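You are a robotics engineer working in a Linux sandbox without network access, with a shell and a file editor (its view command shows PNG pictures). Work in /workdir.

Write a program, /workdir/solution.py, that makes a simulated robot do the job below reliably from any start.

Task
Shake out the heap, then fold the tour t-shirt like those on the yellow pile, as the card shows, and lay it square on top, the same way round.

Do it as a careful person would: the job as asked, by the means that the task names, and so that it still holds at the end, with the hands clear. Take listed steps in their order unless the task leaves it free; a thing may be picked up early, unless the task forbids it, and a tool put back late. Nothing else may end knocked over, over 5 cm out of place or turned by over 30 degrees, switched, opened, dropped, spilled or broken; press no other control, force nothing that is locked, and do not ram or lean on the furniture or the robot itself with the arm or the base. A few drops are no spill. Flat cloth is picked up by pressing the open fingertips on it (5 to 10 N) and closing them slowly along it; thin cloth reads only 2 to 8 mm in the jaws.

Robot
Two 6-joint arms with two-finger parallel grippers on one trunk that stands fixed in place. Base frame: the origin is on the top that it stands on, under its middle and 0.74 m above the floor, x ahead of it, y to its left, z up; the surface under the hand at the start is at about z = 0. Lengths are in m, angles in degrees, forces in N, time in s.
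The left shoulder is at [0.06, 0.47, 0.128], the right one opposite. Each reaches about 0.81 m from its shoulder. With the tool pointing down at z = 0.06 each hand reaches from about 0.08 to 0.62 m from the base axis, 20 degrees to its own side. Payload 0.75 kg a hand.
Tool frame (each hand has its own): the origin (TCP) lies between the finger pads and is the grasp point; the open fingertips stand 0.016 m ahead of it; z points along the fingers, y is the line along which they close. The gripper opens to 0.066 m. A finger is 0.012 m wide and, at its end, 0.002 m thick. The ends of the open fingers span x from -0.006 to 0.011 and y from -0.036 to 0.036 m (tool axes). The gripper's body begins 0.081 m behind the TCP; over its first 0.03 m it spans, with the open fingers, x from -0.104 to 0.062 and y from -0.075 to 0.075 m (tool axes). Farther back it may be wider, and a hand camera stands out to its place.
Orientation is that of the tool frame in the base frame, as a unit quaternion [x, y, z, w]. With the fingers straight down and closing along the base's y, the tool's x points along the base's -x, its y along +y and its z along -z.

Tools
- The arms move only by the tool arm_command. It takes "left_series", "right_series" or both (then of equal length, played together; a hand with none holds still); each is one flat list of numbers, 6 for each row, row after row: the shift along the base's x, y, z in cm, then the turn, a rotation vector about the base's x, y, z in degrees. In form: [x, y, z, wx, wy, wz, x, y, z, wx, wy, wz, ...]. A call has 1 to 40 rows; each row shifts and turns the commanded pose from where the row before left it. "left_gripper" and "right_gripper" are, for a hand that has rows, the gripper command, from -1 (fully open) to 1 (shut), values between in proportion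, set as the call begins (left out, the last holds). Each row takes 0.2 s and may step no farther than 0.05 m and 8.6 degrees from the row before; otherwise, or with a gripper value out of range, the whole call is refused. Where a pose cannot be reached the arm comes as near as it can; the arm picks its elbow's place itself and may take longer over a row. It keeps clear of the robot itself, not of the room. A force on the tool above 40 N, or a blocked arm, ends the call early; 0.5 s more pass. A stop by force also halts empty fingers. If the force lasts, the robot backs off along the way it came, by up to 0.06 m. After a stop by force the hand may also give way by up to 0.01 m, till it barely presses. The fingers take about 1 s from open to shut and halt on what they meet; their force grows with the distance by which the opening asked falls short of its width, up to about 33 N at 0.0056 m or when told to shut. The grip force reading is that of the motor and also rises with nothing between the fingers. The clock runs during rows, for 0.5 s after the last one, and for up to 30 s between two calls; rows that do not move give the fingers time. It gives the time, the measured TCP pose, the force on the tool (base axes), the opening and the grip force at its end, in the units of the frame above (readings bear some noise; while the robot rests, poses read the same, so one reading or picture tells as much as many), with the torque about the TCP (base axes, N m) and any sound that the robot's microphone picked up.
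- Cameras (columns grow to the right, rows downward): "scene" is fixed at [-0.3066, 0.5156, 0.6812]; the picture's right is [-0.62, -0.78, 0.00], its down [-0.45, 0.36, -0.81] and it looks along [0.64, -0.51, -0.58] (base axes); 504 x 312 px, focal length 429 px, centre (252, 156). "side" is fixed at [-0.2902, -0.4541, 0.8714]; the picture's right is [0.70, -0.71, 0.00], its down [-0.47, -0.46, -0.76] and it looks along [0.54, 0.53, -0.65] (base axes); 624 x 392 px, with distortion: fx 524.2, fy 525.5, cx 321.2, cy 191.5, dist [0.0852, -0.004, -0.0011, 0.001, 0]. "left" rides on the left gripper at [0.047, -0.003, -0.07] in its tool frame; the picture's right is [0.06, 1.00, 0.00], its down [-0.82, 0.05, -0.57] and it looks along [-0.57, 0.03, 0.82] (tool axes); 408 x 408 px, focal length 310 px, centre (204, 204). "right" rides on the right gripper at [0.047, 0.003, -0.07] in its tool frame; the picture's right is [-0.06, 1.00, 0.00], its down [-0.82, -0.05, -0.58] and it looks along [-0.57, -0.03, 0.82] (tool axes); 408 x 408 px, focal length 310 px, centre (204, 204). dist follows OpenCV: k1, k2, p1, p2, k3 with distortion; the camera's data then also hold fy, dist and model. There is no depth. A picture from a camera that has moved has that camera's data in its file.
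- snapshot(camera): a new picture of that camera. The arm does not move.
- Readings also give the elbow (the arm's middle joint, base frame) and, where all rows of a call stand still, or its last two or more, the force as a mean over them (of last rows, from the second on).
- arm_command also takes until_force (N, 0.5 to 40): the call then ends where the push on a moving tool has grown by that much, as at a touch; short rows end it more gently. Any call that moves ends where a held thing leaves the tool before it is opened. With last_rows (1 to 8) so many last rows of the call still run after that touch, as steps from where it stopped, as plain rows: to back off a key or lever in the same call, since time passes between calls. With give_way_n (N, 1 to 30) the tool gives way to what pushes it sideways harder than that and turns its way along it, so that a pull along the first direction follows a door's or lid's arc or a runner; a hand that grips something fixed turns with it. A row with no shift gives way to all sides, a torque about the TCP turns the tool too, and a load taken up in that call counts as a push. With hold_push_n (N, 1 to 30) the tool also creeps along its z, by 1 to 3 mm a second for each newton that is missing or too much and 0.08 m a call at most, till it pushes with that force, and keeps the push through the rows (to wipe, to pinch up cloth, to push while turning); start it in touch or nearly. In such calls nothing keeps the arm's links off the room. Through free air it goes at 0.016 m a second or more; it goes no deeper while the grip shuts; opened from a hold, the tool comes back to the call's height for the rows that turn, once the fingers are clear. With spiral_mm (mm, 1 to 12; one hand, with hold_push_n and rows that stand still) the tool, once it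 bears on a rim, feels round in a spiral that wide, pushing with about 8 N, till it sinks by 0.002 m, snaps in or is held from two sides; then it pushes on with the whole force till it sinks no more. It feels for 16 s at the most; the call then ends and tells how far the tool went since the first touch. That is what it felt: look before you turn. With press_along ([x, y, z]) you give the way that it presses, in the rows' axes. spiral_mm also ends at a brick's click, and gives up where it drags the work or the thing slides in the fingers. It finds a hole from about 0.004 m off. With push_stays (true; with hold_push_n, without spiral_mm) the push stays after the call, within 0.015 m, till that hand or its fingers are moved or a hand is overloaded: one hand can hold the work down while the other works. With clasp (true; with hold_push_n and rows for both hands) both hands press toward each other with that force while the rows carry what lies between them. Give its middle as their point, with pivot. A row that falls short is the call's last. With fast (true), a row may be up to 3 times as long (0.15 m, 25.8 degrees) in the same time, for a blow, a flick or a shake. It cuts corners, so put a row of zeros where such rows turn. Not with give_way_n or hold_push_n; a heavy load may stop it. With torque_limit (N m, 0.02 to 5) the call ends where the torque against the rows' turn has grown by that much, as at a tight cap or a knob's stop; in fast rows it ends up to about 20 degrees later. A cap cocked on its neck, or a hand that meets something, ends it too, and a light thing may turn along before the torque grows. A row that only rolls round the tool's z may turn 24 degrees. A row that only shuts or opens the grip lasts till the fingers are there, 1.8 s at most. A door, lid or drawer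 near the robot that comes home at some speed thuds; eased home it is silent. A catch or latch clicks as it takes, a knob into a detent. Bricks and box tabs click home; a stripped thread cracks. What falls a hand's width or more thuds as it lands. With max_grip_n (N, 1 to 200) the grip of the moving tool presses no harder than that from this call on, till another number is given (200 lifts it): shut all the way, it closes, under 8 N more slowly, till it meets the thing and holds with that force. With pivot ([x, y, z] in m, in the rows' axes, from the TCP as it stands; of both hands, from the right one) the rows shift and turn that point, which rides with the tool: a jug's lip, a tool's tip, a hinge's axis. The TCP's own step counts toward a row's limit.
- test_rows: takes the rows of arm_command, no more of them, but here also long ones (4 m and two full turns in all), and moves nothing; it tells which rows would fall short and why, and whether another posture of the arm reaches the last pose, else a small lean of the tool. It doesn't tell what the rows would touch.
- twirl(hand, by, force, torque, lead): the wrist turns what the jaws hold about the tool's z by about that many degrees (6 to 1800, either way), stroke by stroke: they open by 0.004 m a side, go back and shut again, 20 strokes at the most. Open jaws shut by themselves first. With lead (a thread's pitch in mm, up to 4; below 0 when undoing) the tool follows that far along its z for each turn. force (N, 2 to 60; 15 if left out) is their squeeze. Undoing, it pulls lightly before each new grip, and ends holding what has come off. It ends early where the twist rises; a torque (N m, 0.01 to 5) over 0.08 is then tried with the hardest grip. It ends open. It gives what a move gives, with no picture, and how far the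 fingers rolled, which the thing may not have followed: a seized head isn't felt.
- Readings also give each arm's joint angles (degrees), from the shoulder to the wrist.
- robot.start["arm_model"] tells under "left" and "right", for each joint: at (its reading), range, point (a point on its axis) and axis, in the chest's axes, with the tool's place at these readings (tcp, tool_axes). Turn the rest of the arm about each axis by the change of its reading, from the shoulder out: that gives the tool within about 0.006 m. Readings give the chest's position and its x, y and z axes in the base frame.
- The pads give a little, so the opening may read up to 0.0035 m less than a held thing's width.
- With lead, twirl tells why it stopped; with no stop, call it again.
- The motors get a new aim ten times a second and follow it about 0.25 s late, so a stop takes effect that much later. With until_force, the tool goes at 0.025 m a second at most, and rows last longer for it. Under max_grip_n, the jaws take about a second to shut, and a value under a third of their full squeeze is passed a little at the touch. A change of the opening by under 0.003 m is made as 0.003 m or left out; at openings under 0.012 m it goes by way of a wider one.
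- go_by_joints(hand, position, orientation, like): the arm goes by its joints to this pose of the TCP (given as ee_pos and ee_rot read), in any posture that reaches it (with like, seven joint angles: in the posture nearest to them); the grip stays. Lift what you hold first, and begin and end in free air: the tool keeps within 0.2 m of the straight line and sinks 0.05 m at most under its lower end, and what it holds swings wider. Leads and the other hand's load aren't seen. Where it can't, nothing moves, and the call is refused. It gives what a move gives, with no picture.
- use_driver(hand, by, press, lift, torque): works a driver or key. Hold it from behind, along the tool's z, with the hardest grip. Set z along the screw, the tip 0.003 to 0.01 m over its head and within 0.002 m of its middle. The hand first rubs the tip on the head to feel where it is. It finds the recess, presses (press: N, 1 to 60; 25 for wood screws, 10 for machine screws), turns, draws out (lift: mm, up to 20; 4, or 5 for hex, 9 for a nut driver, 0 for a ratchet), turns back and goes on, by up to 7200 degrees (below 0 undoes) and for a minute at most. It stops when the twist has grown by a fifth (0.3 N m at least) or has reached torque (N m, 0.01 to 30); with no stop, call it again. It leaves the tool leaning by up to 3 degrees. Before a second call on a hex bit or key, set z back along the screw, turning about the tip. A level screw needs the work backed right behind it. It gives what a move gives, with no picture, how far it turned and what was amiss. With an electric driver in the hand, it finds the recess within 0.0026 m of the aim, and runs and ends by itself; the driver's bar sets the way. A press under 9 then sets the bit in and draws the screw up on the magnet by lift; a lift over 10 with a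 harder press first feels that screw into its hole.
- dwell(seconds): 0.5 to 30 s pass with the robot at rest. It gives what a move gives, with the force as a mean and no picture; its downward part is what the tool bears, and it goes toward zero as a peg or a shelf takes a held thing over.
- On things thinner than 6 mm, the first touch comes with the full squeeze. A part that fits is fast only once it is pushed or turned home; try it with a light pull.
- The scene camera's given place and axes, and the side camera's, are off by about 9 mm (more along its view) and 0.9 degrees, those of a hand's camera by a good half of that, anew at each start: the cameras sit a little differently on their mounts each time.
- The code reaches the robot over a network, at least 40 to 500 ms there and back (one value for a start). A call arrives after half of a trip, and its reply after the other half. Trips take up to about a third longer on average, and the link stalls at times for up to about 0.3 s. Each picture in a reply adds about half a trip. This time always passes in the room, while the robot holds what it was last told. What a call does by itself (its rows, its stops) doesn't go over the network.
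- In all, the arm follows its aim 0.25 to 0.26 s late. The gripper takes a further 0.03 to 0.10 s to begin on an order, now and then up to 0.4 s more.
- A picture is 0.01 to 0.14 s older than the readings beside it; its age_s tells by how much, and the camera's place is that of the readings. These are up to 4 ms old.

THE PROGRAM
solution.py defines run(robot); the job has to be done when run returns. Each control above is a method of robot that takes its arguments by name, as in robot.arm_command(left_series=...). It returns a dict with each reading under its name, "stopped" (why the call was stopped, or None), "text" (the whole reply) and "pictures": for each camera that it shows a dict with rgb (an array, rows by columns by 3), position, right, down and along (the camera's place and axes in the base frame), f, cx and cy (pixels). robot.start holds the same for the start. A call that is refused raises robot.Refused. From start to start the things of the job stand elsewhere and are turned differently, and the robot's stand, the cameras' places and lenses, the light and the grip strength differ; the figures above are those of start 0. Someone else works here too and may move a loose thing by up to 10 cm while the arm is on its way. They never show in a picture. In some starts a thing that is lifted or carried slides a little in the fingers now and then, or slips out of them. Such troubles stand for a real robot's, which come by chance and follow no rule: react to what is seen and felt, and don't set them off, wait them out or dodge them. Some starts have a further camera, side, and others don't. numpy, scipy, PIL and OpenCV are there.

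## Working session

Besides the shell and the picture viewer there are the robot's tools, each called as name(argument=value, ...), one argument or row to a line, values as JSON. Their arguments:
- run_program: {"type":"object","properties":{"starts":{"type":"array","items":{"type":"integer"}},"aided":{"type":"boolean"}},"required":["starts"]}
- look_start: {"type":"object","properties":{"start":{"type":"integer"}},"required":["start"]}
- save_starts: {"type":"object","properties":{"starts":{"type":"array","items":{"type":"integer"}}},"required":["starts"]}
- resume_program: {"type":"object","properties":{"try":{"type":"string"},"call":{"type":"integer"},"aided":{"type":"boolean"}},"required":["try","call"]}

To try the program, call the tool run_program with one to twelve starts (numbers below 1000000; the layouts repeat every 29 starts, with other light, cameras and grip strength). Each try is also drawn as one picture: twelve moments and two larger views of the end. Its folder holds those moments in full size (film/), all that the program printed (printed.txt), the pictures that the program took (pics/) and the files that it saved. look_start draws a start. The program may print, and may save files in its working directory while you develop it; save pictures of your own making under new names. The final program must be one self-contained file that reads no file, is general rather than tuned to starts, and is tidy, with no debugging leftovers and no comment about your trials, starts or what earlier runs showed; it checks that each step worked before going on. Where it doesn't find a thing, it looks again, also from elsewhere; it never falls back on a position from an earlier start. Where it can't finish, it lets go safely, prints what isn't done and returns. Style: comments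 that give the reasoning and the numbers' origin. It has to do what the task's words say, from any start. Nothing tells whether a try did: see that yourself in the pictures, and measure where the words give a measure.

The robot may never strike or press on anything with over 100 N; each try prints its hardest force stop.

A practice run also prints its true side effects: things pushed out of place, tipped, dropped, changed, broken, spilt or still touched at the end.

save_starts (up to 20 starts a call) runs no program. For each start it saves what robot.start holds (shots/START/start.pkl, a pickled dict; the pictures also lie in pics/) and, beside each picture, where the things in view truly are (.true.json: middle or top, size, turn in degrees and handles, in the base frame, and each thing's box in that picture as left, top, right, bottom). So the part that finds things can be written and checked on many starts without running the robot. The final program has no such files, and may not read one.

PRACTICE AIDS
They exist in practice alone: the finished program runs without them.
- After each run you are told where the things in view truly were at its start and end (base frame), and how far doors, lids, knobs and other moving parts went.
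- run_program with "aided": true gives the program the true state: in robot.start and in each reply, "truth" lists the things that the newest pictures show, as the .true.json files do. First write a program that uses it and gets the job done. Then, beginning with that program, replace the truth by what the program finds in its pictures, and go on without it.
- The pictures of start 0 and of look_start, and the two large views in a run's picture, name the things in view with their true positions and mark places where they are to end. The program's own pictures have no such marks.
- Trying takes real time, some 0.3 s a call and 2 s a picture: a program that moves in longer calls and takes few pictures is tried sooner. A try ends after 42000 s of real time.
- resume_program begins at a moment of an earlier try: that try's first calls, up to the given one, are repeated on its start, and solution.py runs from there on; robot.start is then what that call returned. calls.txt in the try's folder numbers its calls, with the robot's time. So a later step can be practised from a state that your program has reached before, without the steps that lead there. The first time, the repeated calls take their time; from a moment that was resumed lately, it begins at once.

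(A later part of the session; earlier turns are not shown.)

View /workdir/view/a.jpg

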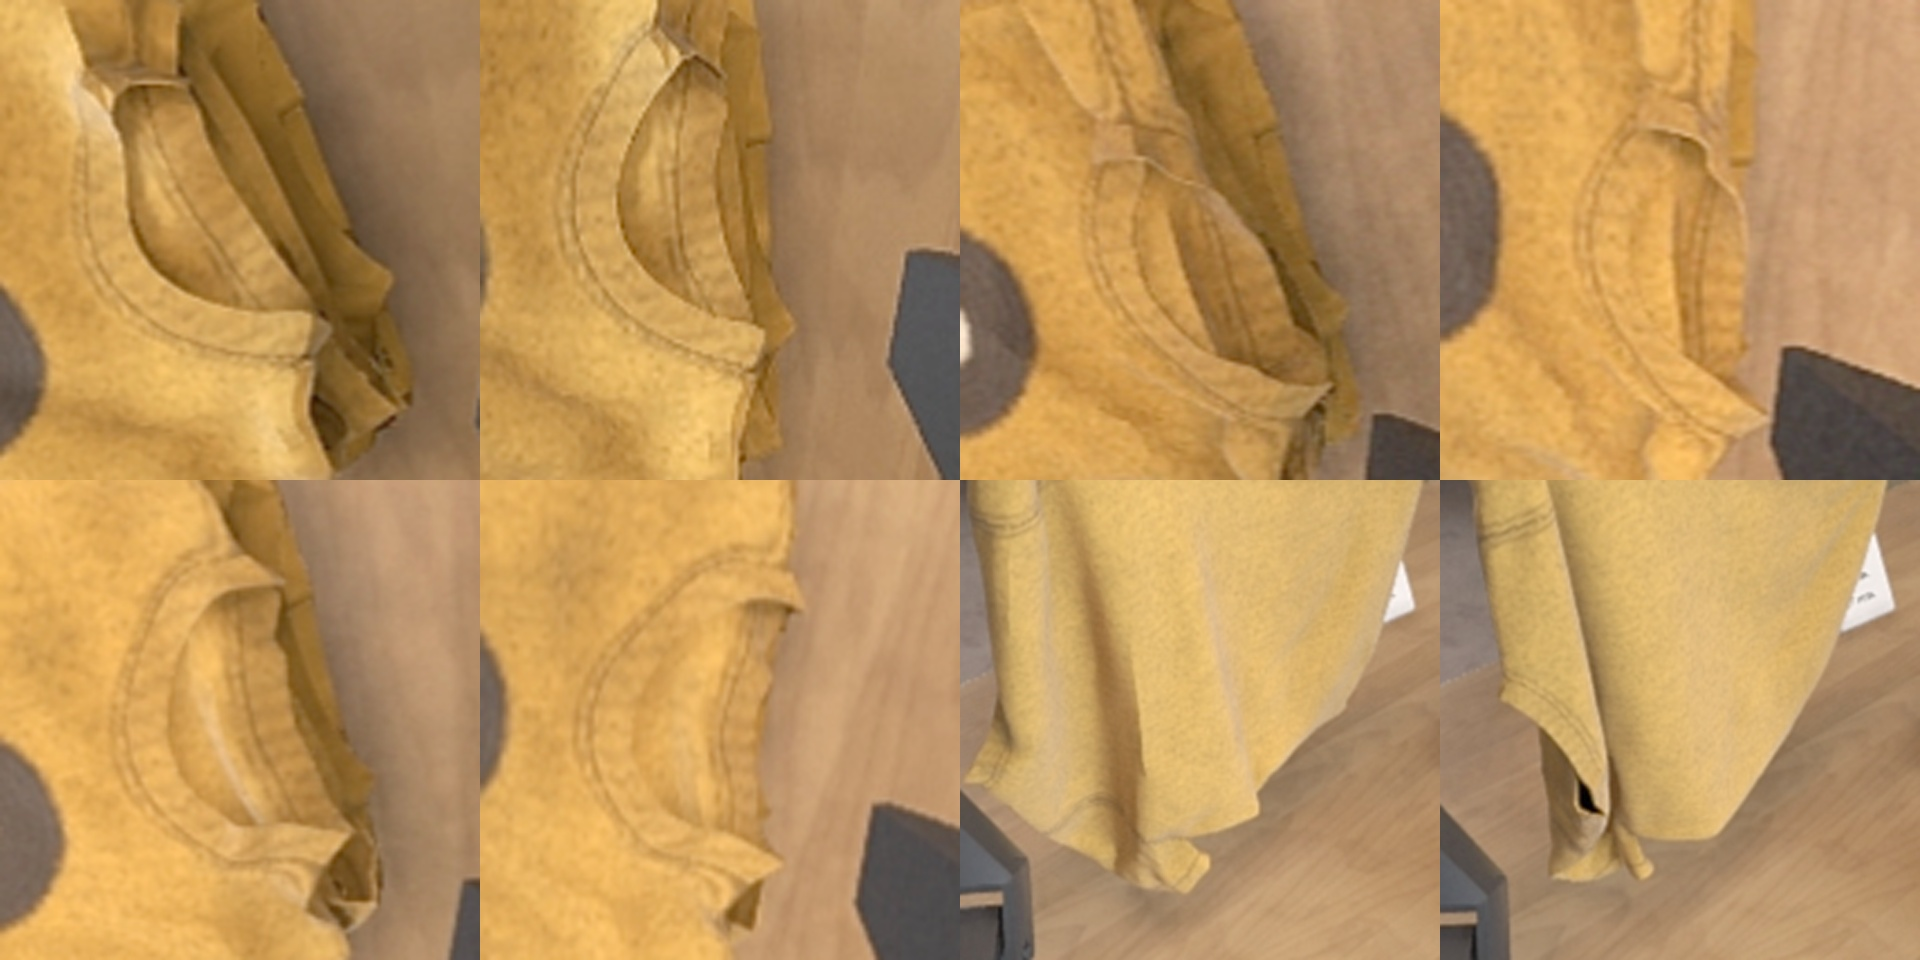

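```bash
cd /workdir; ls; ls src src_G dev | head -200; wc -l src/*.py
```

```text
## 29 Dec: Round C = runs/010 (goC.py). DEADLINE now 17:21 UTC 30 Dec
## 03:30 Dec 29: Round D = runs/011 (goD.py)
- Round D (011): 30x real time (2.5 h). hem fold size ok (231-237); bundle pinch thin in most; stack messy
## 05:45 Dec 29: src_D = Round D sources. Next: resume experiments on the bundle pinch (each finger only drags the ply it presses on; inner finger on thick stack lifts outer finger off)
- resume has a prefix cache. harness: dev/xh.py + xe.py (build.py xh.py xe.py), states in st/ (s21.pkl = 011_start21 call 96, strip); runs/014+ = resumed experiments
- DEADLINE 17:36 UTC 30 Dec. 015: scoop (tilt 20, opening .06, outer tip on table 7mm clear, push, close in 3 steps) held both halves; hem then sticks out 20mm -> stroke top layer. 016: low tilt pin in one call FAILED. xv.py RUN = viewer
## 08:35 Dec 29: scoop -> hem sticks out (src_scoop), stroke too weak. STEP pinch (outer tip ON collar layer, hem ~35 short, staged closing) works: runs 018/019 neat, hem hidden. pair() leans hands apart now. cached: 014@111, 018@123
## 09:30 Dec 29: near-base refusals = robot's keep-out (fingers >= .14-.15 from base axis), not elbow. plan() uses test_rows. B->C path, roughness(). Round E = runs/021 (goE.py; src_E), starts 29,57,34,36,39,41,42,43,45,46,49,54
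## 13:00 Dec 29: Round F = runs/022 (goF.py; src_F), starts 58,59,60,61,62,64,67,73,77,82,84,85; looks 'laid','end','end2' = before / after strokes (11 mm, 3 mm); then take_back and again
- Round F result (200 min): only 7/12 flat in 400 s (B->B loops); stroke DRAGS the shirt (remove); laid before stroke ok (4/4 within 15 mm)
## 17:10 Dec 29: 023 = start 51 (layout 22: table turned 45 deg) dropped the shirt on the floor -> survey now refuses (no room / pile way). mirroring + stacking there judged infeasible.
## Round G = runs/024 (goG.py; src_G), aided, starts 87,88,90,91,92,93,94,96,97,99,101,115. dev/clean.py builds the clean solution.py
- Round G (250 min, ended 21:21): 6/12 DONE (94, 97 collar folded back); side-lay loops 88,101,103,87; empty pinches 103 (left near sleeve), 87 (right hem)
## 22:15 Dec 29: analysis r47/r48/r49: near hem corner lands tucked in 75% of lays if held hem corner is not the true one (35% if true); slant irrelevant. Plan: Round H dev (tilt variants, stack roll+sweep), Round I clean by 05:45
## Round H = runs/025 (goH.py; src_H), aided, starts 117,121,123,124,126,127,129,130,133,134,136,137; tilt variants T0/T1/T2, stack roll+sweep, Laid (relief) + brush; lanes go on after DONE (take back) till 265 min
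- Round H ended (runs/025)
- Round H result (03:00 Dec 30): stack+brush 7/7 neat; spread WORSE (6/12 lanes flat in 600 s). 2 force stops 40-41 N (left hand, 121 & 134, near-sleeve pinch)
dev
old
pics
runs
shots
solution.py
src
src_B
src_C
src_D
src_E
src_E0
src_F
src_G
src_H
src_scoop
st
start0
view
dev:
ba0.py
ba1.py
build.py
cal_run.py
card.py
clean.py
cloth.py
cmp.py
col.py
cov.py
cov2.py
crop.py
d1.py
d2.py
dims.py
ds.py
dur.py
e1.py
eH.py
ed.py
ex.py
f1.py
f2.py
f3.py
fake.py
g1.py
g2.py
goA.py
goB.py
goC.py
goD.py
goE.py
goF.py
goG.py
goG22.py
goH.py
goS.py
hang.py
jit.py
k1.py
kin.py
lay.py
lib.py
logged.py
m.py
many.py
mkstate.py
mont.py
o1.py
o2.py
o3.py
p1.py
p2.py
p3.py
p4.py
p5.py
pick.py
pile0.py
pile1.py
prof.py
q.py
q2.py
q3.py
q4.py
r1.py
r10.py
r11.py
r12.py
r13.py
r14.py
r15.py
r16.py
r17.py
r2.py
r20.py
r21.py
r22.py
r23.py
r24.py
r25.py
r26.py
r27.py
r28.py
r29.py
r3.py
r30.py
r31.py
r32.py
r33.py
r34.py
r35.py
r36.py
r37.py
r38.py
r39.py
r4.py
r40.py
r41.py
r42.py
r43.py
r44.py
r45.py
r46.py
r47.py
r48.py
r49.py
r5.py
r50.py
r51.py
r52.py
r53.py
r54.py
r55.py
r56.py
r57.py
r58.py
r59.py
r6.py
r60.py
r61.py
r62.py
r63.py
r64.py
r65.py
r7.py
r8.py
r9.py
rl.py
runA.py
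s1.py
sag.py
sheet.py
st.py
surv.py
sv.py
t1.py
t2.py
t3.py
t4.py
t5.py
tips.py
top.py
tops.py
tryA.py
tryB.py
x0.py
x1.py
x2.py
x3.py
x5.py
x6.py
xe.py
xh.py
xh2.py
xt.py
xt2.py
xv.py
xw.py
zoom.py

src:
00_head.py
10_kin.py
20_cam.py
30_arms.py
40_see.py
50_table.py
60_hands.py
70_job.py
72_spread.py
74_fold.py
76_stack.py
78_run.py

src_G:
00_head.py
10_kin.py
20_cam.py
30_arms.py
40_see.py
50_table.py
60_hands.py
70_job.py
72_spread.py
74_fold.py
76_stack.py
78_run.py
    12 src/00_head.py
   173 src/10_kin.py
   242 src/20_cam.py
   227 src/30_arms.py
   269 src/40_see.py
    80 src/50_table.py
   242 src/60_hands.py
   133 src/70_job.py
   292 src/72_spread.py
   121 src/74_fold.py
   136 src/76_stack.py
    44 src/78_run.py
  1971 total
```

```bash
cd /workdir; cat src/72_spread.py
```

```text
# --------------------------------------------------------------- spreading

# Of each side of the shirt, the right hand takes the hem corner and the left hand the sleeve tip.
CORNER = {"right": HEM, "left": SLEEVE}
OUTWARD = {"right": toward(-45), "left": toward(13)}
CORNER_SLACK = {"right": 0.045, "left": 0.032}      # so far out of place, a corner is still drawn straight in folding
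# Laying down by two hands, row by row: the share of the way that is made, and the height as a share
# of the hanging length. The hands come straight down till the cloth's lower end lies on the table,
# and then go forward about as fast as they sink, so that it is neither dragged nor piled up.
LAYING = np.array([[0, 1.16], [0, 1.065], [0, 0.97], [0, 0.87], [0, 0.775], [0.083, 0.715], [0.167, 0.655],
                   [0.25, 0.59], [0.333, 0.53], [0.417, 0.47], [0.5, 0.41], [0.583, 0.355], [0.667, 0.305],
                   [0.75, 0.25], [0.833, 0.195], [0.917, 0.145], [1, 0.09], [1, 0.025]])
DIAGONAL = length(SLEEVE + HEM * (1, -1))       # from a sleeve's tip to the opposite hem corner: no line is longer
WHOLE_TRAIL = DIAGONAL - 2 * CORNER_GRIP - 0.036      # hems and cuffs curl, which takes some 3 cm off
CUFF_STEP, SHOULDER_STEP = 0.145, 0.097     # a free sleeve stands out steeply at its cuff, and slopes at its shoulder
# A sleeve sticks out 0.1 m farther than a hem corner. With its hand higher by more than that, the hem hangs taut.
SHAKE_TILT, LAY_TILT = 0.17, 0.135
HIGHEST = 0.55          # the left hand reaches so high all along the way of laying
MOST_LAYS = 9           # a pleat that has outlasted so many is better shaken out from a single corner
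TRAIL_VIEW = viewing("right", np.array([0.32, -0.14, 0.28]), np.array([0.33, 0.03, 0]), -35)


def open_share(patch):
    return area(patch.mask) / cv2.contourArea(SHIRT.corners.astype(np.float32))


def cuff_faces_right(patch, frame):
    """Whether the cloth that reaches back from the hands' line falls off steeply to the right, and only there."""
    u, v = frame.local(patch.points).T
    reach = np.array([np.max(-u[abs(v - s) < 0.004], initial=0) for s in np.arange(-0.23, 0.201, 0.005)])
    # Steps are taken over 5 cm. The free sleeve lies 0.25 to 0.33 m back; steps nearer to the hands are pleats.
    steps = (reach[10:] - reach[:-10]) * (np.maximum(reach[10:], reach[:-10]) > 0.21)
    return steps.max() > CUFF_STEP and steps.min() > -SHOULDER_STEP


class Spread:
    """What is seen of the shirt: how its flat part lies, and how well its corners show."""

    def __init__(self, patch, guess=None):
        self.patch = patch
        self.lie = SHIRT.refined(guess, patch) if guess else SHIRT.fitted(patch, range(0, 360, 4))
        self.misses = SHIRT.misses(self.lie, patch)[0]
        self.matched = SHIRT.matched(self.lie, patch)
        # Doubled along any one line, the shirt still covers more than half of its area.
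        self.recognised = open_share(patch) > 0.52
        inked = ~patch.top.yellow & patch.mask & (length(GRID - self.lie.place(PRINT)) < 0.07)
        self.face_up = area(inked) > 0.002      # the disc covers 0.005 square metres
        self.due = {(h, side): self.lie.place(CORNER[h] * (side, 1)) for h in HANDS for side in (1, -1)}
        self.tips, self.showing = {}, {}
        for (hand, side), due in self.due.items():
            # A corner shows from 0 to 1, by how near its place and how square the tip is that stands for it.
            tip = patch.tip_toward(self.lie.axes @ (OUTWARD[hand] * (side, 1)), due, 0.09)
            self.tips[hand, side] = due if tip is None else tip
            self.showing[hand, side] = 0 if tip is None else np.exp(-(length(tip - due) / 0.06)**2) * patch.squareness(tip)

    def worth(self, side):
        """How well a side shows; a hem corner that is not the true one does more harm than such a sleeve tip."""
        return self.showing["right", side] * np.sqrt(self.showing["left", side])

    def miss_near(self, uv, within):
        """How far the cloth's edge is from the pattern's, on average round a place of the pattern."""
        return self.misses[length(SHIRT.points - uv) < within].mean()

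    def roughness(self):
        """The worst fault, in units of what folding still smooths out: a pleat, a tucked collar or hem, a slack corner."""
        # Its blurred rim makes a quite flat shirt look 4 % larger than the pattern.
        return max((1.04 - open_share(self.patch)) / 0.065,
                   self.miss_near((0, SHIRT_LENGTH), 0.13) / 0.013, self.miss_near((0, 0), 0.1) / 0.008,
                   *(length(self.tips[key] - due) / CORNER_SLACK[key[0]] if self.showing[key] else np.inf
                     for key, due in self.due.items()))

    def spot(self, hand, side, line=None):
        tip = self.tips[hand, side]
        return corner_spot(tip, self.patch.outward_at(tip), line)


class Spreader:
    """Gets the shirt from a heap to lying flat and face down.

    Whatever a hanging cloth is held by, a corner hangs lowest. So one hand finds the ends of a
    diagonal; laid down by these the shirt shows a whole side, and laid down by that it is flat.
    """

    def __init__(self, job):
        self.job, self.arms, self.hands = job, job.arms, job.hands
        self.laid = []      # where the hands were when they last laid the shirt down
        self.lays = 0           # by a side, since the shirt last hung from one hand
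        self.before = []        # its roughness before each of those by the side that is held now
        self.misses = 0         # pinches that missed in a row

    def free_x(self, y, gap):
        """How far ahead a thing may be at y if it is to keep this gap from the card."""
        xs = np.arange(0.36, 0.62, 0.005)
        blocked = sample(self.job.table.space, np.c_[xs, np.full(len(xs), y)]) < 0
        return (xs[blocked.argmax()] if blocked.any() else xs[-1]) - gap

    def trail(self, hanging):
        """Hang the shirt from the left hand, shake it and lay it toward +y; returns a spot at its loose end."""
        first = np.array([min(0.33, self.free_x(0, 0.16)), -0.05])
        way = np.array([0.03, hanging + 0.06])      # longer than the cloth, which draws it straight
        roll = np.clip(self.arms.pose["left"][5], -120, 0)
        move = self.arms.move().by(UP * 0.07, ["left"], CALM)
        move.to({"left": place(at(first, 0.605), 40, 0, roll), "right": PARK["right"]})
        for _ in range(2):
            move.by(-UP * 0.13, ["left"], rows=1).by(UP * 0.13, ["left"], rows=1)
        move.wait(2 * ROW).to({"left": place(at(first + 0.08 * way, hanging - 0.03), 30, 0, roll)})
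        move.to({"left": place(at(first + 0.5 * way, hanging / 2), 0, 0, roll)})
        move.to({"left": at(first + 0.87 * way, 0.07), "right": TRAIL_VIEW})
        move.to({"left": at(first + way, 0.035)}, CALM).run()
        self.hands.check("left")
        self.laid = [self.arms.pose["left"][:2]]
        cloth = self.job.shirt_in(self.job.eyes.snap("right"))
        tip = cloth.farthest_from(self.laid[0])
        return corner_spot(tip, cloth.outward_at(tip))

    def took(self, spots):
        """Pinch the spots if they are in reach."""
        if self.hands.plan(spots) is None:
            return False
        self.hands.pinch(spots)
        return True

    def shake_out(self, height):
        """Take the heap in the middle with wide open fingers; held there, it hangs some 0.4 m long."""
        heap = self.job.look()
        depth = distance_to(~heap.mask)[heap.mask]
        inner = heap.points[depth > depth.max() / 2]
        for xy in inner[np.argsort(length(inner - heap.centre))][::100]:
            if self.took({"left": Spot(xy - (FULL_OPENING / 2, 0), 0, FULL_OPENING, range(-30, 31, 15), height)}):
                return self.trail(0.42)
        raise Trouble("the heap is out of reach")

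    def take_back(self):
        """Lift a badly laid shirt off the pile by the part that lies nearest to the left arm."""
        pile = self.job.table.pile
        spots = [Spot(pile.lie.place((u, v)), pile.lie.way, 0.05, range(-90, 91, 15), pile.height + PRESS)
                 for u in (-0.05, 0, 0.05) for v in (0.04, 0, -0.04)]
        self.hands.let_go()
        for spot in sorted(spots, key=lambda s: length(s.inner - SHOULDER["left"][:2])):
            if self.took({"left": spot}):
                self.arms.move().by(UP * 0.35, ["left"], CALM).run()
                return self.trail(0.45)
        raise Trouble("the shirt on the pile is out of reach")

    def stretch(self, spot, least=WHOLE_TRAIL):
        """Go from one lowest corner to the next till the trail is a diagonal, and lay the shirt down by its ends."""
        self.job.check_time()
        self.lays, self.before = 0, []
        for tries_left in (2, 1, 0):
            self.hands.let_go()
            self.hands.pinch({"left": spot})
            spot = self.trail(DIAGONAL - CORNER_GRIP)
            if (length(spot.inner - self.laid[0]) > least or not tries_left) and self.took({"right": spot}):
                self.lay_by_ends()
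                return self.go_on_from_ends()
            least = WHOLE_TRAIL

    def stretch_from_sleeve(self, spot):
        """From a sleeve the opposite hem corner hangs lowest, even if the sleeve's tip is folded in by 2 cm."""
        self.stretch(spot, WHOLE_TRAIL - 0.02)

    def hang(self, span, depth, squared):
        """Hang the shirt, depth long, from both hands and shake it."""
        hands = self.hands
        high, line = np.array([0.32, 0.11 if squared else 0.15]), hands.held["left"] - hands.held["right"]
        move = self.arms.move().by(UP * 0.07, speed=CALM)
        move.to(hands.pair((high + hands.held["right"] + line / 2) / 2, 88 + wrap(heading(line) - 88) / 3,
                           min(span, length(line)), 0.6 * depth, squared=squared))
        tilt = SHAKE_TILT * squared
        move.to(hands.pair(high, 88, span, min(1.14 * depth, HIGHEST - tilt / 2), tilt, squared=squared))
        for _ in range(2):
            move.by(-UP * 0.1, rows=1).by(UP * 0.1, rows=1)
        move.wait(3 * ROW).run()
        hands.check(*HANDS)

    def lay(self, span, depth, first, last, squared):
        """Lay the hanging shirt down; first and last are the middle between the hands and their line's heading."""
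        move = self.arms.move()
        for k, (made, height) in enumerate(LAYING):
            turned = min(made * (2.5 - 1.5 * made), 1)      # the line is straight before much cloth is down
            x, y, way = np.add(first, np.subtract(last, first) * (made, made, turned))
            tilt = LAY_TILT * min(height / 0.8, 1) * squared
            z = min(height * (depth - 0.037 * squared) + tilt / 2, HIGHEST - tilt / 2)      # the hem is the shorter edge
            move.to(self.hands.pair(np.array([x, y]), way, span, z, tilt, squared=squared), rows=1 if k else 5)
        move.run()
        self.hands.check(*HANDS)
        self.laid = [self.arms.pose[h][:2] for h in HANDS]

    def lay_by_ends(self):
        """Lay the shirt down toward the card by the ends of a diagonal."""
        held = self.hands.held
        span = min(length(held["left"] - held["right"]) + 0.015, DIAGONAL - 2 * CORNER_GRIP)
        last = np.array([min(0.42, self.free_x(-0.05, 0.085)), -0.05]) + span / 2 * toward(82)
        self.hang(span, 0.33, 0)
        self.lay(span, 0.33, (0.16, 0.14, 78), (*last, 82), 0)

    def go_on_from_ends(self):
        """Laid down by a diagonal, the shirt shows its free sleeve, whose cuff faces the hem corner that is held."""
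        patch, (left, right) = self.job.look_past_right_hand(), self.laid
        frame = Lie((left + right) / 2, heading(left - right))
        if cuff_faces_right(patch, frame):
            # The right hand has the hem corner and keeps it; with the free sleeve, that makes a side.
            tip = patch.tip_toward(frame.axes @ toward(202))
            spots = {"left": corner_spot(tip, patch.outward_at(tip), heading(tip - right)), "right": Spot(right, 0, 0, [])}
            if self.took({"left": bound_for(spots, self.side_ends())["left"]}):
                return self.lay_by_side(0.06)
        # The ends are the wrong way round, so the left hand takes over the right one's, which is a true corner.
        patch = self.job.look()
        tip = patch.tip_toward(-frame.axes[:, 1], patch.nearest_to(right), 0.06)
        spot = corner_spot(tip, patch.outward_at(tip))
        if self.hands.plan({"left": spot}):
            self.stretch_from_sleeve(spot)

    def side_ends(self):
        """Where the fingertips are when the shirt has been laid out by its far side."""
        return {h: self.job.table.layout.place(CORNER[h] - CORNER_GRIP * OUTWARD[h]) for h in HANDS}

    def side_spots(self, seen, side):
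        line = heading(seen.tips["left", side] - seen.tips["right", side])
        return bound_for({h: seen.spot(h, side, line) for h in HANDS}, self.side_ends())

    def lay_by_side(self, slack):
        """Lay the shirt out by a side, drawing up to so much slack out of it."""
        ends, held = self.side_ends(), self.hands.held
        line, depth = ends["left"] - ends["right"], SLEEVE[0] + HEM[0]
        span = min(length(held["left"] - held["right"]) + slack, length(line) + 0.006)
        self.lays += 1
        self.hang(span, depth, 1)
        self.lay(span, depth, (0.04, 0.12, 104), (*(ends["right"] + line / 2), heading(line)), 1)
        self.hands.let_go(sweep=at(0.03 * toward(-15), 0))

    def by_a_side(self, seen):
        """The side that is held ends as side 1, so the shirt turns over when it is held by side -1."""
        # That is wanted when the print is up. It also helps when two lays have gained
        # little, since a pleat at a corner is taken up again with each pinch of that corner.
        rough = min(seen.roughness(), 3)
        stuck = len(self.before) > 1 and rough > 0.8 * self.before[-2]
        wanted = -1 if seen.face_up else 1
        for side in [-1] if stuck else sorted((1, -1), key=lambda s: -seen.worth(s) * (1.7 if s == wanted else 1)):
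            # The corners that have just been held are known to be true ones, however they look.
            least = 0.1 if side == 1 and self.lays else 0.3
            if self.lays < MOST_LAYS and seen.worth(side) > least and self.took(self.side_spots(seen, side)):
                self.before = self.before + [rough] if side == 1 else []
                self.lay_by_side(0.03)
                return True
        return False

    def by_a_sleeve(self, seen):
        for side in sorted((1, -1), key=lambda s: -seen.showing["left", s]):
            spot = seen.spot("left", side)
            if seen.showing["left", side] > 0.4 and self.hands.plan({"left": spot}):
                self.stretch_from_sleeve(spot)
                return True
        return False

    def by_a_tip(self, patch):
        """What lies farthest from where the shirt was last held is a corner."""
        held = np.linspace(self.laid[0], self.laid[-1], 20)
        for tip in patch.edge[np.argsort(-cKDTree(held).query(patch.edge)[0])][:200:20]:
            spot = corner_spot(tip, patch.outward_at(tip))
            if self.hands.plan({"left": spot}):
                self.stretch(spot)
                return True
        return False

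    def ready(self, seen):
        """Whether the shirt lies flat and face down where it can be folded; each further lay lowers the demand a little."""
        return (seen.roughness() < np.clip(0.76 + 0.08 * self.lays, 1, 1.3) and not seen.face_up
                and abs(wrap(seen.lie.way - self.job.table.layout.way)) < 15)

    def step(self, seen):
        """One step toward flat, by the shortest way that what is seen allows and that has not just failed."""
        if seen.recognised and self.misses < 2 and (self.by_a_side(seen) or self.by_a_sleeve(seen)):
            return
        if not (self.laid and self.misses == 0 and self.by_a_tip(seen.patch)):
            # The heap is some 7 cm high and covers a sixth of the shirt's area; each pinch that misses goes deeper.
            heights = (0.05, 0.03, 0.012) if open_share(seen.patch) < 0.21 else (0.012, 0.004, 0.0)
            self.stretch(retried(self.shake_out, heights))

    def spread(self):
        """Go on till the shirt has been laid down ready for folding; returns how it lies."""
        while True:
            seen = Spread(self.job.look())
            if self.laid and self.ready(seen):
                self.laid, self.lays, self.before = [], 0, []
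                return seen.lie
            self.job.check_time()
            try:
                self.step(seen)
                self.misses = 0
            except Missed:
                self.misses += 1
```

```bash
cd /workdir; diff src_G/72_spread.py src/72_spread.py; cat src/60_hands.py
```

```text
16c16,18
< SIDE_TILT = 0.075       # a sleeve sticks out farther than a hem corner, so its hand is this much higher
---
> # A sleeve sticks out 0.1 m farther than a hem corner. With its hand higher by more than that, the hem hangs taut.
> SHAKE_TILT, LAY_TILT = 0.17, 0.135
> HIGHEST = 0.55          # the left hand reaches so high all along the way of laying
167c169,170
<         move.to(hands.pair(high, 88, span, 1.14 * depth, squared=squared))
---
>         tilt = SHAKE_TILT * squared
>         move.to(hands.pair(high, 88, span, min(1.14 * depth, HIGHEST - tilt / 2), tilt, squared=squared))
179,180c182,184
<             tilt = SIDE_TILT * min(height, 1) * squared
<             move.to(self.hands.pair(np.array([x, y]), way, span, height * depth, tilt, squared=squared), rows=1 if k else 5)
---
>             tilt = LAY_TILT * min(height / 0.8, 1) * squared
>             z = min(height * (depth - 0.037 * squared) + tilt / 2, HIGHEST - tilt / 2)      # the hem is the shorter edge
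>             move.to(self.hands.pair(np.array([x, y]), way, span, z, tilt, squared=squared), rows=1 if k else 5)
234,235c238,239
<         wanted = -1 if seen.face_up or stuck else 1
<         for side in sorted((1, -1), key=lambda s: -seen.worth(s) * ((3 if stuck else 1.7) if s == wanted else 1)):
---
>         wanted = -1 if seen.face_up else 1
>         for side in [-1] if stuck else sorted((1, -1), key=lambda s: -seen.worth(s) * (1.7 if s == wanted else 1)):
# ---------------------------------------------------------------- pinching

PRESS = 0.003       # aiming this far under the table makes the soft joints press with 5 to 10 N
DEEPER = 0.005      # adds 5 to 10 N
RELEASE = 0.03      # wider open, low fingers would drag the cloth apart
CORNER_GRIP, CORNER_OPENING = 0.024, 0.034
MOST_TILT = 13      # about the fingertips' line; more would carry the wrist out of reach


class Spot:
    """A pinch: one fingertip lands on the cloth at inner, the other one the opening farther outward.

    The closing line may be skewed from that heading by the angles given, at a cost. The outer
    fingertip comes down to the height, and the inner one stays higher by the cloth's thickness.
    """
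    MOST_ROLL = 160

    def __init__(self, inner, outward, opening, skews, height=0.0, thickness=0.0):
        self.inner, self.outward, self.opening = np.asarray(inner, float), outward, opening
        self.skews, self.height, self.thickness = skews, height, thickness
        self.unroll = 0.0      # by how much the wrist will have to roll back afterwards

    def pose(self, hand, grasp, opening):
        """The pose in which the fingers, so far open, just touch; a grasp is a skew, a flip and a lean."""
        skew, flip, lean = grasp
        tilt = min(np.degrees(self.thickness / opening), MOST_TILT)
        upright = turn(at(toward(self.outward + skew + 90), 0) * tilt) @ rz(self.outward + skew + flip) @ DOWN
        middle = self.inner + toward(self.outward + skew) * opening / 2
        return touching(hand, at(middle, self.height), turn(upright[:, 1] * lean) @ upright, opening)

    def poses(self, hand, grasp):
        return [self.pose(hand, grasp, self.opening)]

    def closing(self, hand, grasp):
        """The steps from landing to holding, each a pose, an opening and a time."""
        # The fingers need 0.3 s to begin and shut at their full opening a second; meanwhile they sink on.
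        return [(raised(self.pose(hand, grasp, self.opening), -PRESS - 0.0005), 0.0, 0.3 + self.opening / FULL_OPENING)]

    def cost(self, skew, lean, axes):
        return abs(skew) + lean**2 / 30

    def choices(self, room, hand):
        """The grasps that are in reach, each with its cost and its pose, best first.

        The fingertips' heights are set, so the tool is free to lean about its closing line only.
        """
        found = []
        for grasp in itertools.product(self.skews, (-90, 90), range(-42, 43, 6)):
            poses, (skew, _, lean) = self.poses(hand, grasp), grasp
            if all(abs(p[5]) < 166 and beyond(hand, p) == 0 and not cramped(hand, p)
                   and room.gap({hand: p}) > room.MARGIN for p in poses):
                later = abs(poses[0][5] + skew - self.unroll)
                winding = 0.05 * (abs(poses[0][5]) + later) + max(later - self.MOST_ROLL, 0)
                found.append((self.cost(skew, lean, axes_of(hand, poses[0])) + winding, grasp, poses[0]))
        return sorted(found, key=lambda f: f[0])


class Step(Spot):
    """A pinch across the step from a thin layer up to a thick stack; each fingertip drags only what it bears on.

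    The inner one pins the stack. To keep the outer one bearing, the jaws close by stages and tilt more at each.
    """
    MOST_ROLL = 110     # leaning over the pile will take up the rest of the wrist's range

    def __init__(self, inner, outward, opening, slant):
        super().__init__(inner, outward, opening, range(-40, 41, 10), 0.001, 0.0065)
        self.slant = slant

    def cost(self, skew, lean, axes):
        """Skew and lean add up to the slant at which the fingers will stand on the hanging cloth."""
        slant = skew - np.degrees(np.arcsin(axes[:2, 2] @ toward(self.outward + 90)))
        return abs(slant - self.slant) + super().cost(skew, lean, axes) / 2

    def poses(self, hand, grasp):
        return [self.pose(hand, grasp, w) for w in np.linspace(self.opening, 0.008, 4)]

    def closing(self, hand, grasp):
        stages = zip(self.poses(hand, grasp), np.linspace(self.opening, 0.008, 4))
        return [(raised(pose, -PRESS), w, ROW) if w > 0.01 else (raised(pose, -PRESS), 0.0, 3 * ROW)
                for pose, w in stages][1:]


def edge_spot(point, outward, grip, thickness, height=0.0):
    """A pinch across a straight edge, which lifts all its plies as a small flap and leaves no lasting crease.

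    One fingertip lands by grip inside the edge, the other one clear of it.
    """
    return Spot(point - toward(outward) * grip, outward, min(grip + 0.01, FULL_OPENING), range(-50, 51, 10),
                height, thickness)


def corner_spot(tip, pointing, line=None):
    """A pinch across the edge at a corner; at best square to the line to the other hand, if that is given."""
    outward = pointing if line is None else pointing + wrap(2 * (line + 90 - pointing)) / 2
    skews = [s for s in range(-165, 166, 15) if abs(outward + s - pointing) <= 75]
    return Spot(tip - CORNER_GRIP * toward(pointing), outward, CORNER_OPENING, skews)


def bound_for(spots, ends):
    """Tell the spots of both hands where they will be carried to."""
    turned = wrap(heading(ends["left"] - ends["right"]) - heading(spots["left"].inner - spots["right"].inner))
    for hand, spot in spots.items():
        spot.unroll = turned - bearing(hand, ends[hand]) + bearing(hand, spot.inner)
    return spots


def grasps_for(room, spots):
    """The grasps for one hand's spot or both hands' spots that keep the arms apart, best first."""
    options = [[(cost, h, grasp, room.balls(h, pose)) for cost, grasp, pose in s.choices(room, h)]
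               for h, s in spots.items()]
    for choice in sorted(itertools.product(*options), key=lambda c: sum(option[0] for option in c)):
        if room.between(*(option[3] for option in choice)) > room.APART:
            yield {hand: grasp for _, hand, grasp, _ in choice}


def backward_lean(hand, point, way, most):
    """The lean that points the fingers as far back from a heading as the arm reaches; leaning across it helps."""
    local = rz(bearing(hand, point))[:2, :2]
    across = toward(way + 90) * np.sign(toward(way + 90) @ local[:, 0])
    leans = [side * across - back * toward(way) for back in range(most, -46, -5) for side in (0, 15, 30)]
    return next((lean for lean in leans if beyond(hand, place(point + TIP * UP, *(lean @ local)), 3) == 0), leans[-1])


def rolled_onto(hand, pose, line):
    """The pose, rolled till the jaws close as nearly along a line as they can."""
    return eased(hand, pose + [0, 0, 0, 0, 0, wrap(2 * (heading(line @ axes_of(hand, pose)) - 90)) / 2])


class Hands:
    """Pinching cloth, carrying it and letting it go."""

    def __init__(self, arms):
        self.arms = arms
        self.pinched, self.held = {}, {}      # the poses and the fingertips' places at the last pinch

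    def landing(self, poses):
        """The move that presses the open fingertips down; a hand that has no part in it keeps out of the way."""
        def higher(height):
            return {h: raised(p, height) for h, p in poses.items()}

        move, above = self.arms.move(), higher(0.09)
        if len(poses) == 2 and length(poses["left"][:2] - poses["right"][:2]) < 0.27:
            # A rolling wrist trails the rest of its arm, so the hands finish rolling well apart.
            move.to({h: p + np.r_[0.05 * unit(p[:2] - above[OTHER[h]][:2]), 0.03, 0, 0, 0] for h, p in above.items()})
            move.wait(2 * ROW).to(above, rows=2)
        else:
            move.to({**{h: PARK[h] for h in HANDS if not self.arms.holds(h)}, **above})
        return move.straight(higher(0.012), 2).straight(higher(0.001 - PRESS), 1).wait(ROW)

    def plan(self, spots):
        """The best grasps that the robot can reach and the move to them, or None.

        Grasps of about the same cost are much alike, so after one that fails, ever more are skipped.
        """
        for rank, grasps in enumerate(itertools.islice(grasps_for(self.arms.room, spots), 101)):
            if np.sqrt(rank) % 1 == 0:
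                move = self.landing({h: s.poses(h, grasps[h])[0] for h, s in spots.items()})
                if move.in_reach():
                    return grasps, move
        return None

    def pinch(self, spots):
        arms, plan = self.arms, self.plan(spots)
        if plan is None:
            raise Trouble("the cloth is out of reach")
        grasps, move = plan
        if move.run({h: s.opening for h, s in spots.items()}):
            raise Missed("a hand met something on its way to the cloth")
        # On the bare table, a hand that bears little or has stayed high over its aim may have one fingertip in the air.
        deeper = {h: DEEPER * (s.height == 0 and (arms.bears(h) < 4.5 or -arms.sag(h) > 0.007 + s.thickness))
                  for h, s in spots.items()}
        if any(deeper.values()):
            arms.move().straight({h: raised(arms.pose[h], -depth) for h, depth in deeper.items()}, 1).run()
        for step in zip(*(s.closing(h, grasps[h]) for h, s in spots.items())):
            poses, openings, seconds = zip(*step)
            poses = {h: raised(pose, -deeper[h]) for h, pose in zip(spots, poses)}
            arms.move().straight(poses, round(max(seconds) / ROW)).run(dict(zip(spots, openings)))
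        self.pinched = dict(arms.pose)
        self.held = {h: (p[:3] + TIP * axes_of(h, p)[:, 2])[:2] for h, p in self.pinched.items()}
        if not all(map(arms.holds, spots)):
            raise Missed("a pinch came up empty")

    def check(self, *hands):
        if self.arms.stopped or not all(map(self.arms.holds, hands)):
            raise Trouble(self.arms.stopped or "the cloth has slipped out")

    def skew(self, hand, line):
        """By how much the closing line at the pinch was off square to a heading."""
        return wrap(2 * (heading(axes_of(hand, self.pinched[hand])[:, 1]) - line - 90)) / 2

    def carrying(self, hand, xy, z, turned=0.0, lean=(0.0, 0.0)):
        """The pose with the fingertips at xy and z, turned by so much since the pinch.

        lean is the way in which the fingers point, seen from above, times their angle from upright.
        """
        first = self.pinched[hand]
        roll = np.clip(first[5] + bearing(hand, xy) - bearing(hand, first) - turned, -165, 165)
        pose = eased(hand, place(at(xy, z + TIP), *(lean @ rz(bearing(hand, xy))[:2, :2]), roll))
        pose[:3] += TIP * (-UP - axes_of(hand, pose)[:, 2])
        return pose

    def pair(self, centre, way, span, z, tilt=0.0, leans=(0.0, 0.0), squared=1.0, least_apart=0, closing=None):
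        """Poses for both hands, the left one lying toward way from the right one and higher by tilt.

        The share squared of the pinches' skew is rolled out, so that the jaws lie flat on hanging cloth;
        or the line is given along which they are to close.
        """
        room, line = self.arms.room, heading(self.held["left"] - self.held["right"])
        half = np.sqrt(span**2 - tilt**2) * toward(way) / 2
        # The grippers are wider than a folded shirt, so close together they have to lean apart.
        for apart in range(least_apart, 40, 2):
            poses = {h: self.carrying(h, centre + k * half, z + k * tilt / 2, wrap(way - line) - squared * self.skew(h, line),
                                      lean - k * apart * toward(way))
                     for h, k, lean in zip(HANDS, (1, -1), np.broadcast_to(leans, (2, 2)))}
            if closing is not None:
                poses = {h: rolled_onto(h, p, closing) for h, p in poses.items()}
            if room.between(*(room.balls(h, p) for h, p in poses.items())) > room.APART:
                break
        return poses

    def put_down(self):
        """Lower what still hangs from the hands onto the middle of the table, and let it go."""
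        arms = self.arms
        high = [h for h in HANDS if arms.holds(h) and arms.pose[h][2] > 0.15]
        if high:
            hand, roll = high[0], arms.pose[high[0]][5]
            self.let_go([OTHER[hand]])
            move = arms.move().to({OTHER[hand]: PARK[OTHER[hand]]}).by(UP * 0.1, [hand], CALM)
            move.to({hand: place((0.3, 0.08, 0.5), 30, 0, roll)}, CALM)
            move.to({hand: place((0.3, 0.14, 0.06), 30, 0, roll)}, CALM).run()
        self.let_go()

    def let_go(self, hands=HANDS, sweep=None):
        """Open a little and draw the fingers back off the cloth; a sweep before that unrolls the flap they held."""
        arms = self.arms
        low = [h for h in hands if arms.pose[h][2] < 0.14 or arms.opening[h] == 0]
        if low:
            move = arms.move().wait(ROW)
            if sweep is not None:
                move.wait(ROW).by(sweep, low, rows=2)
            move.to({h: move.last[h][:3] - 0.05 * axes_of(h, arms.pose[h])[:, 2] for h in low}, rows=2)
            move.by(UP * 0.07, low, rows=1).run({h: max(arms.opening[h], RELEASE) for h in low})
```

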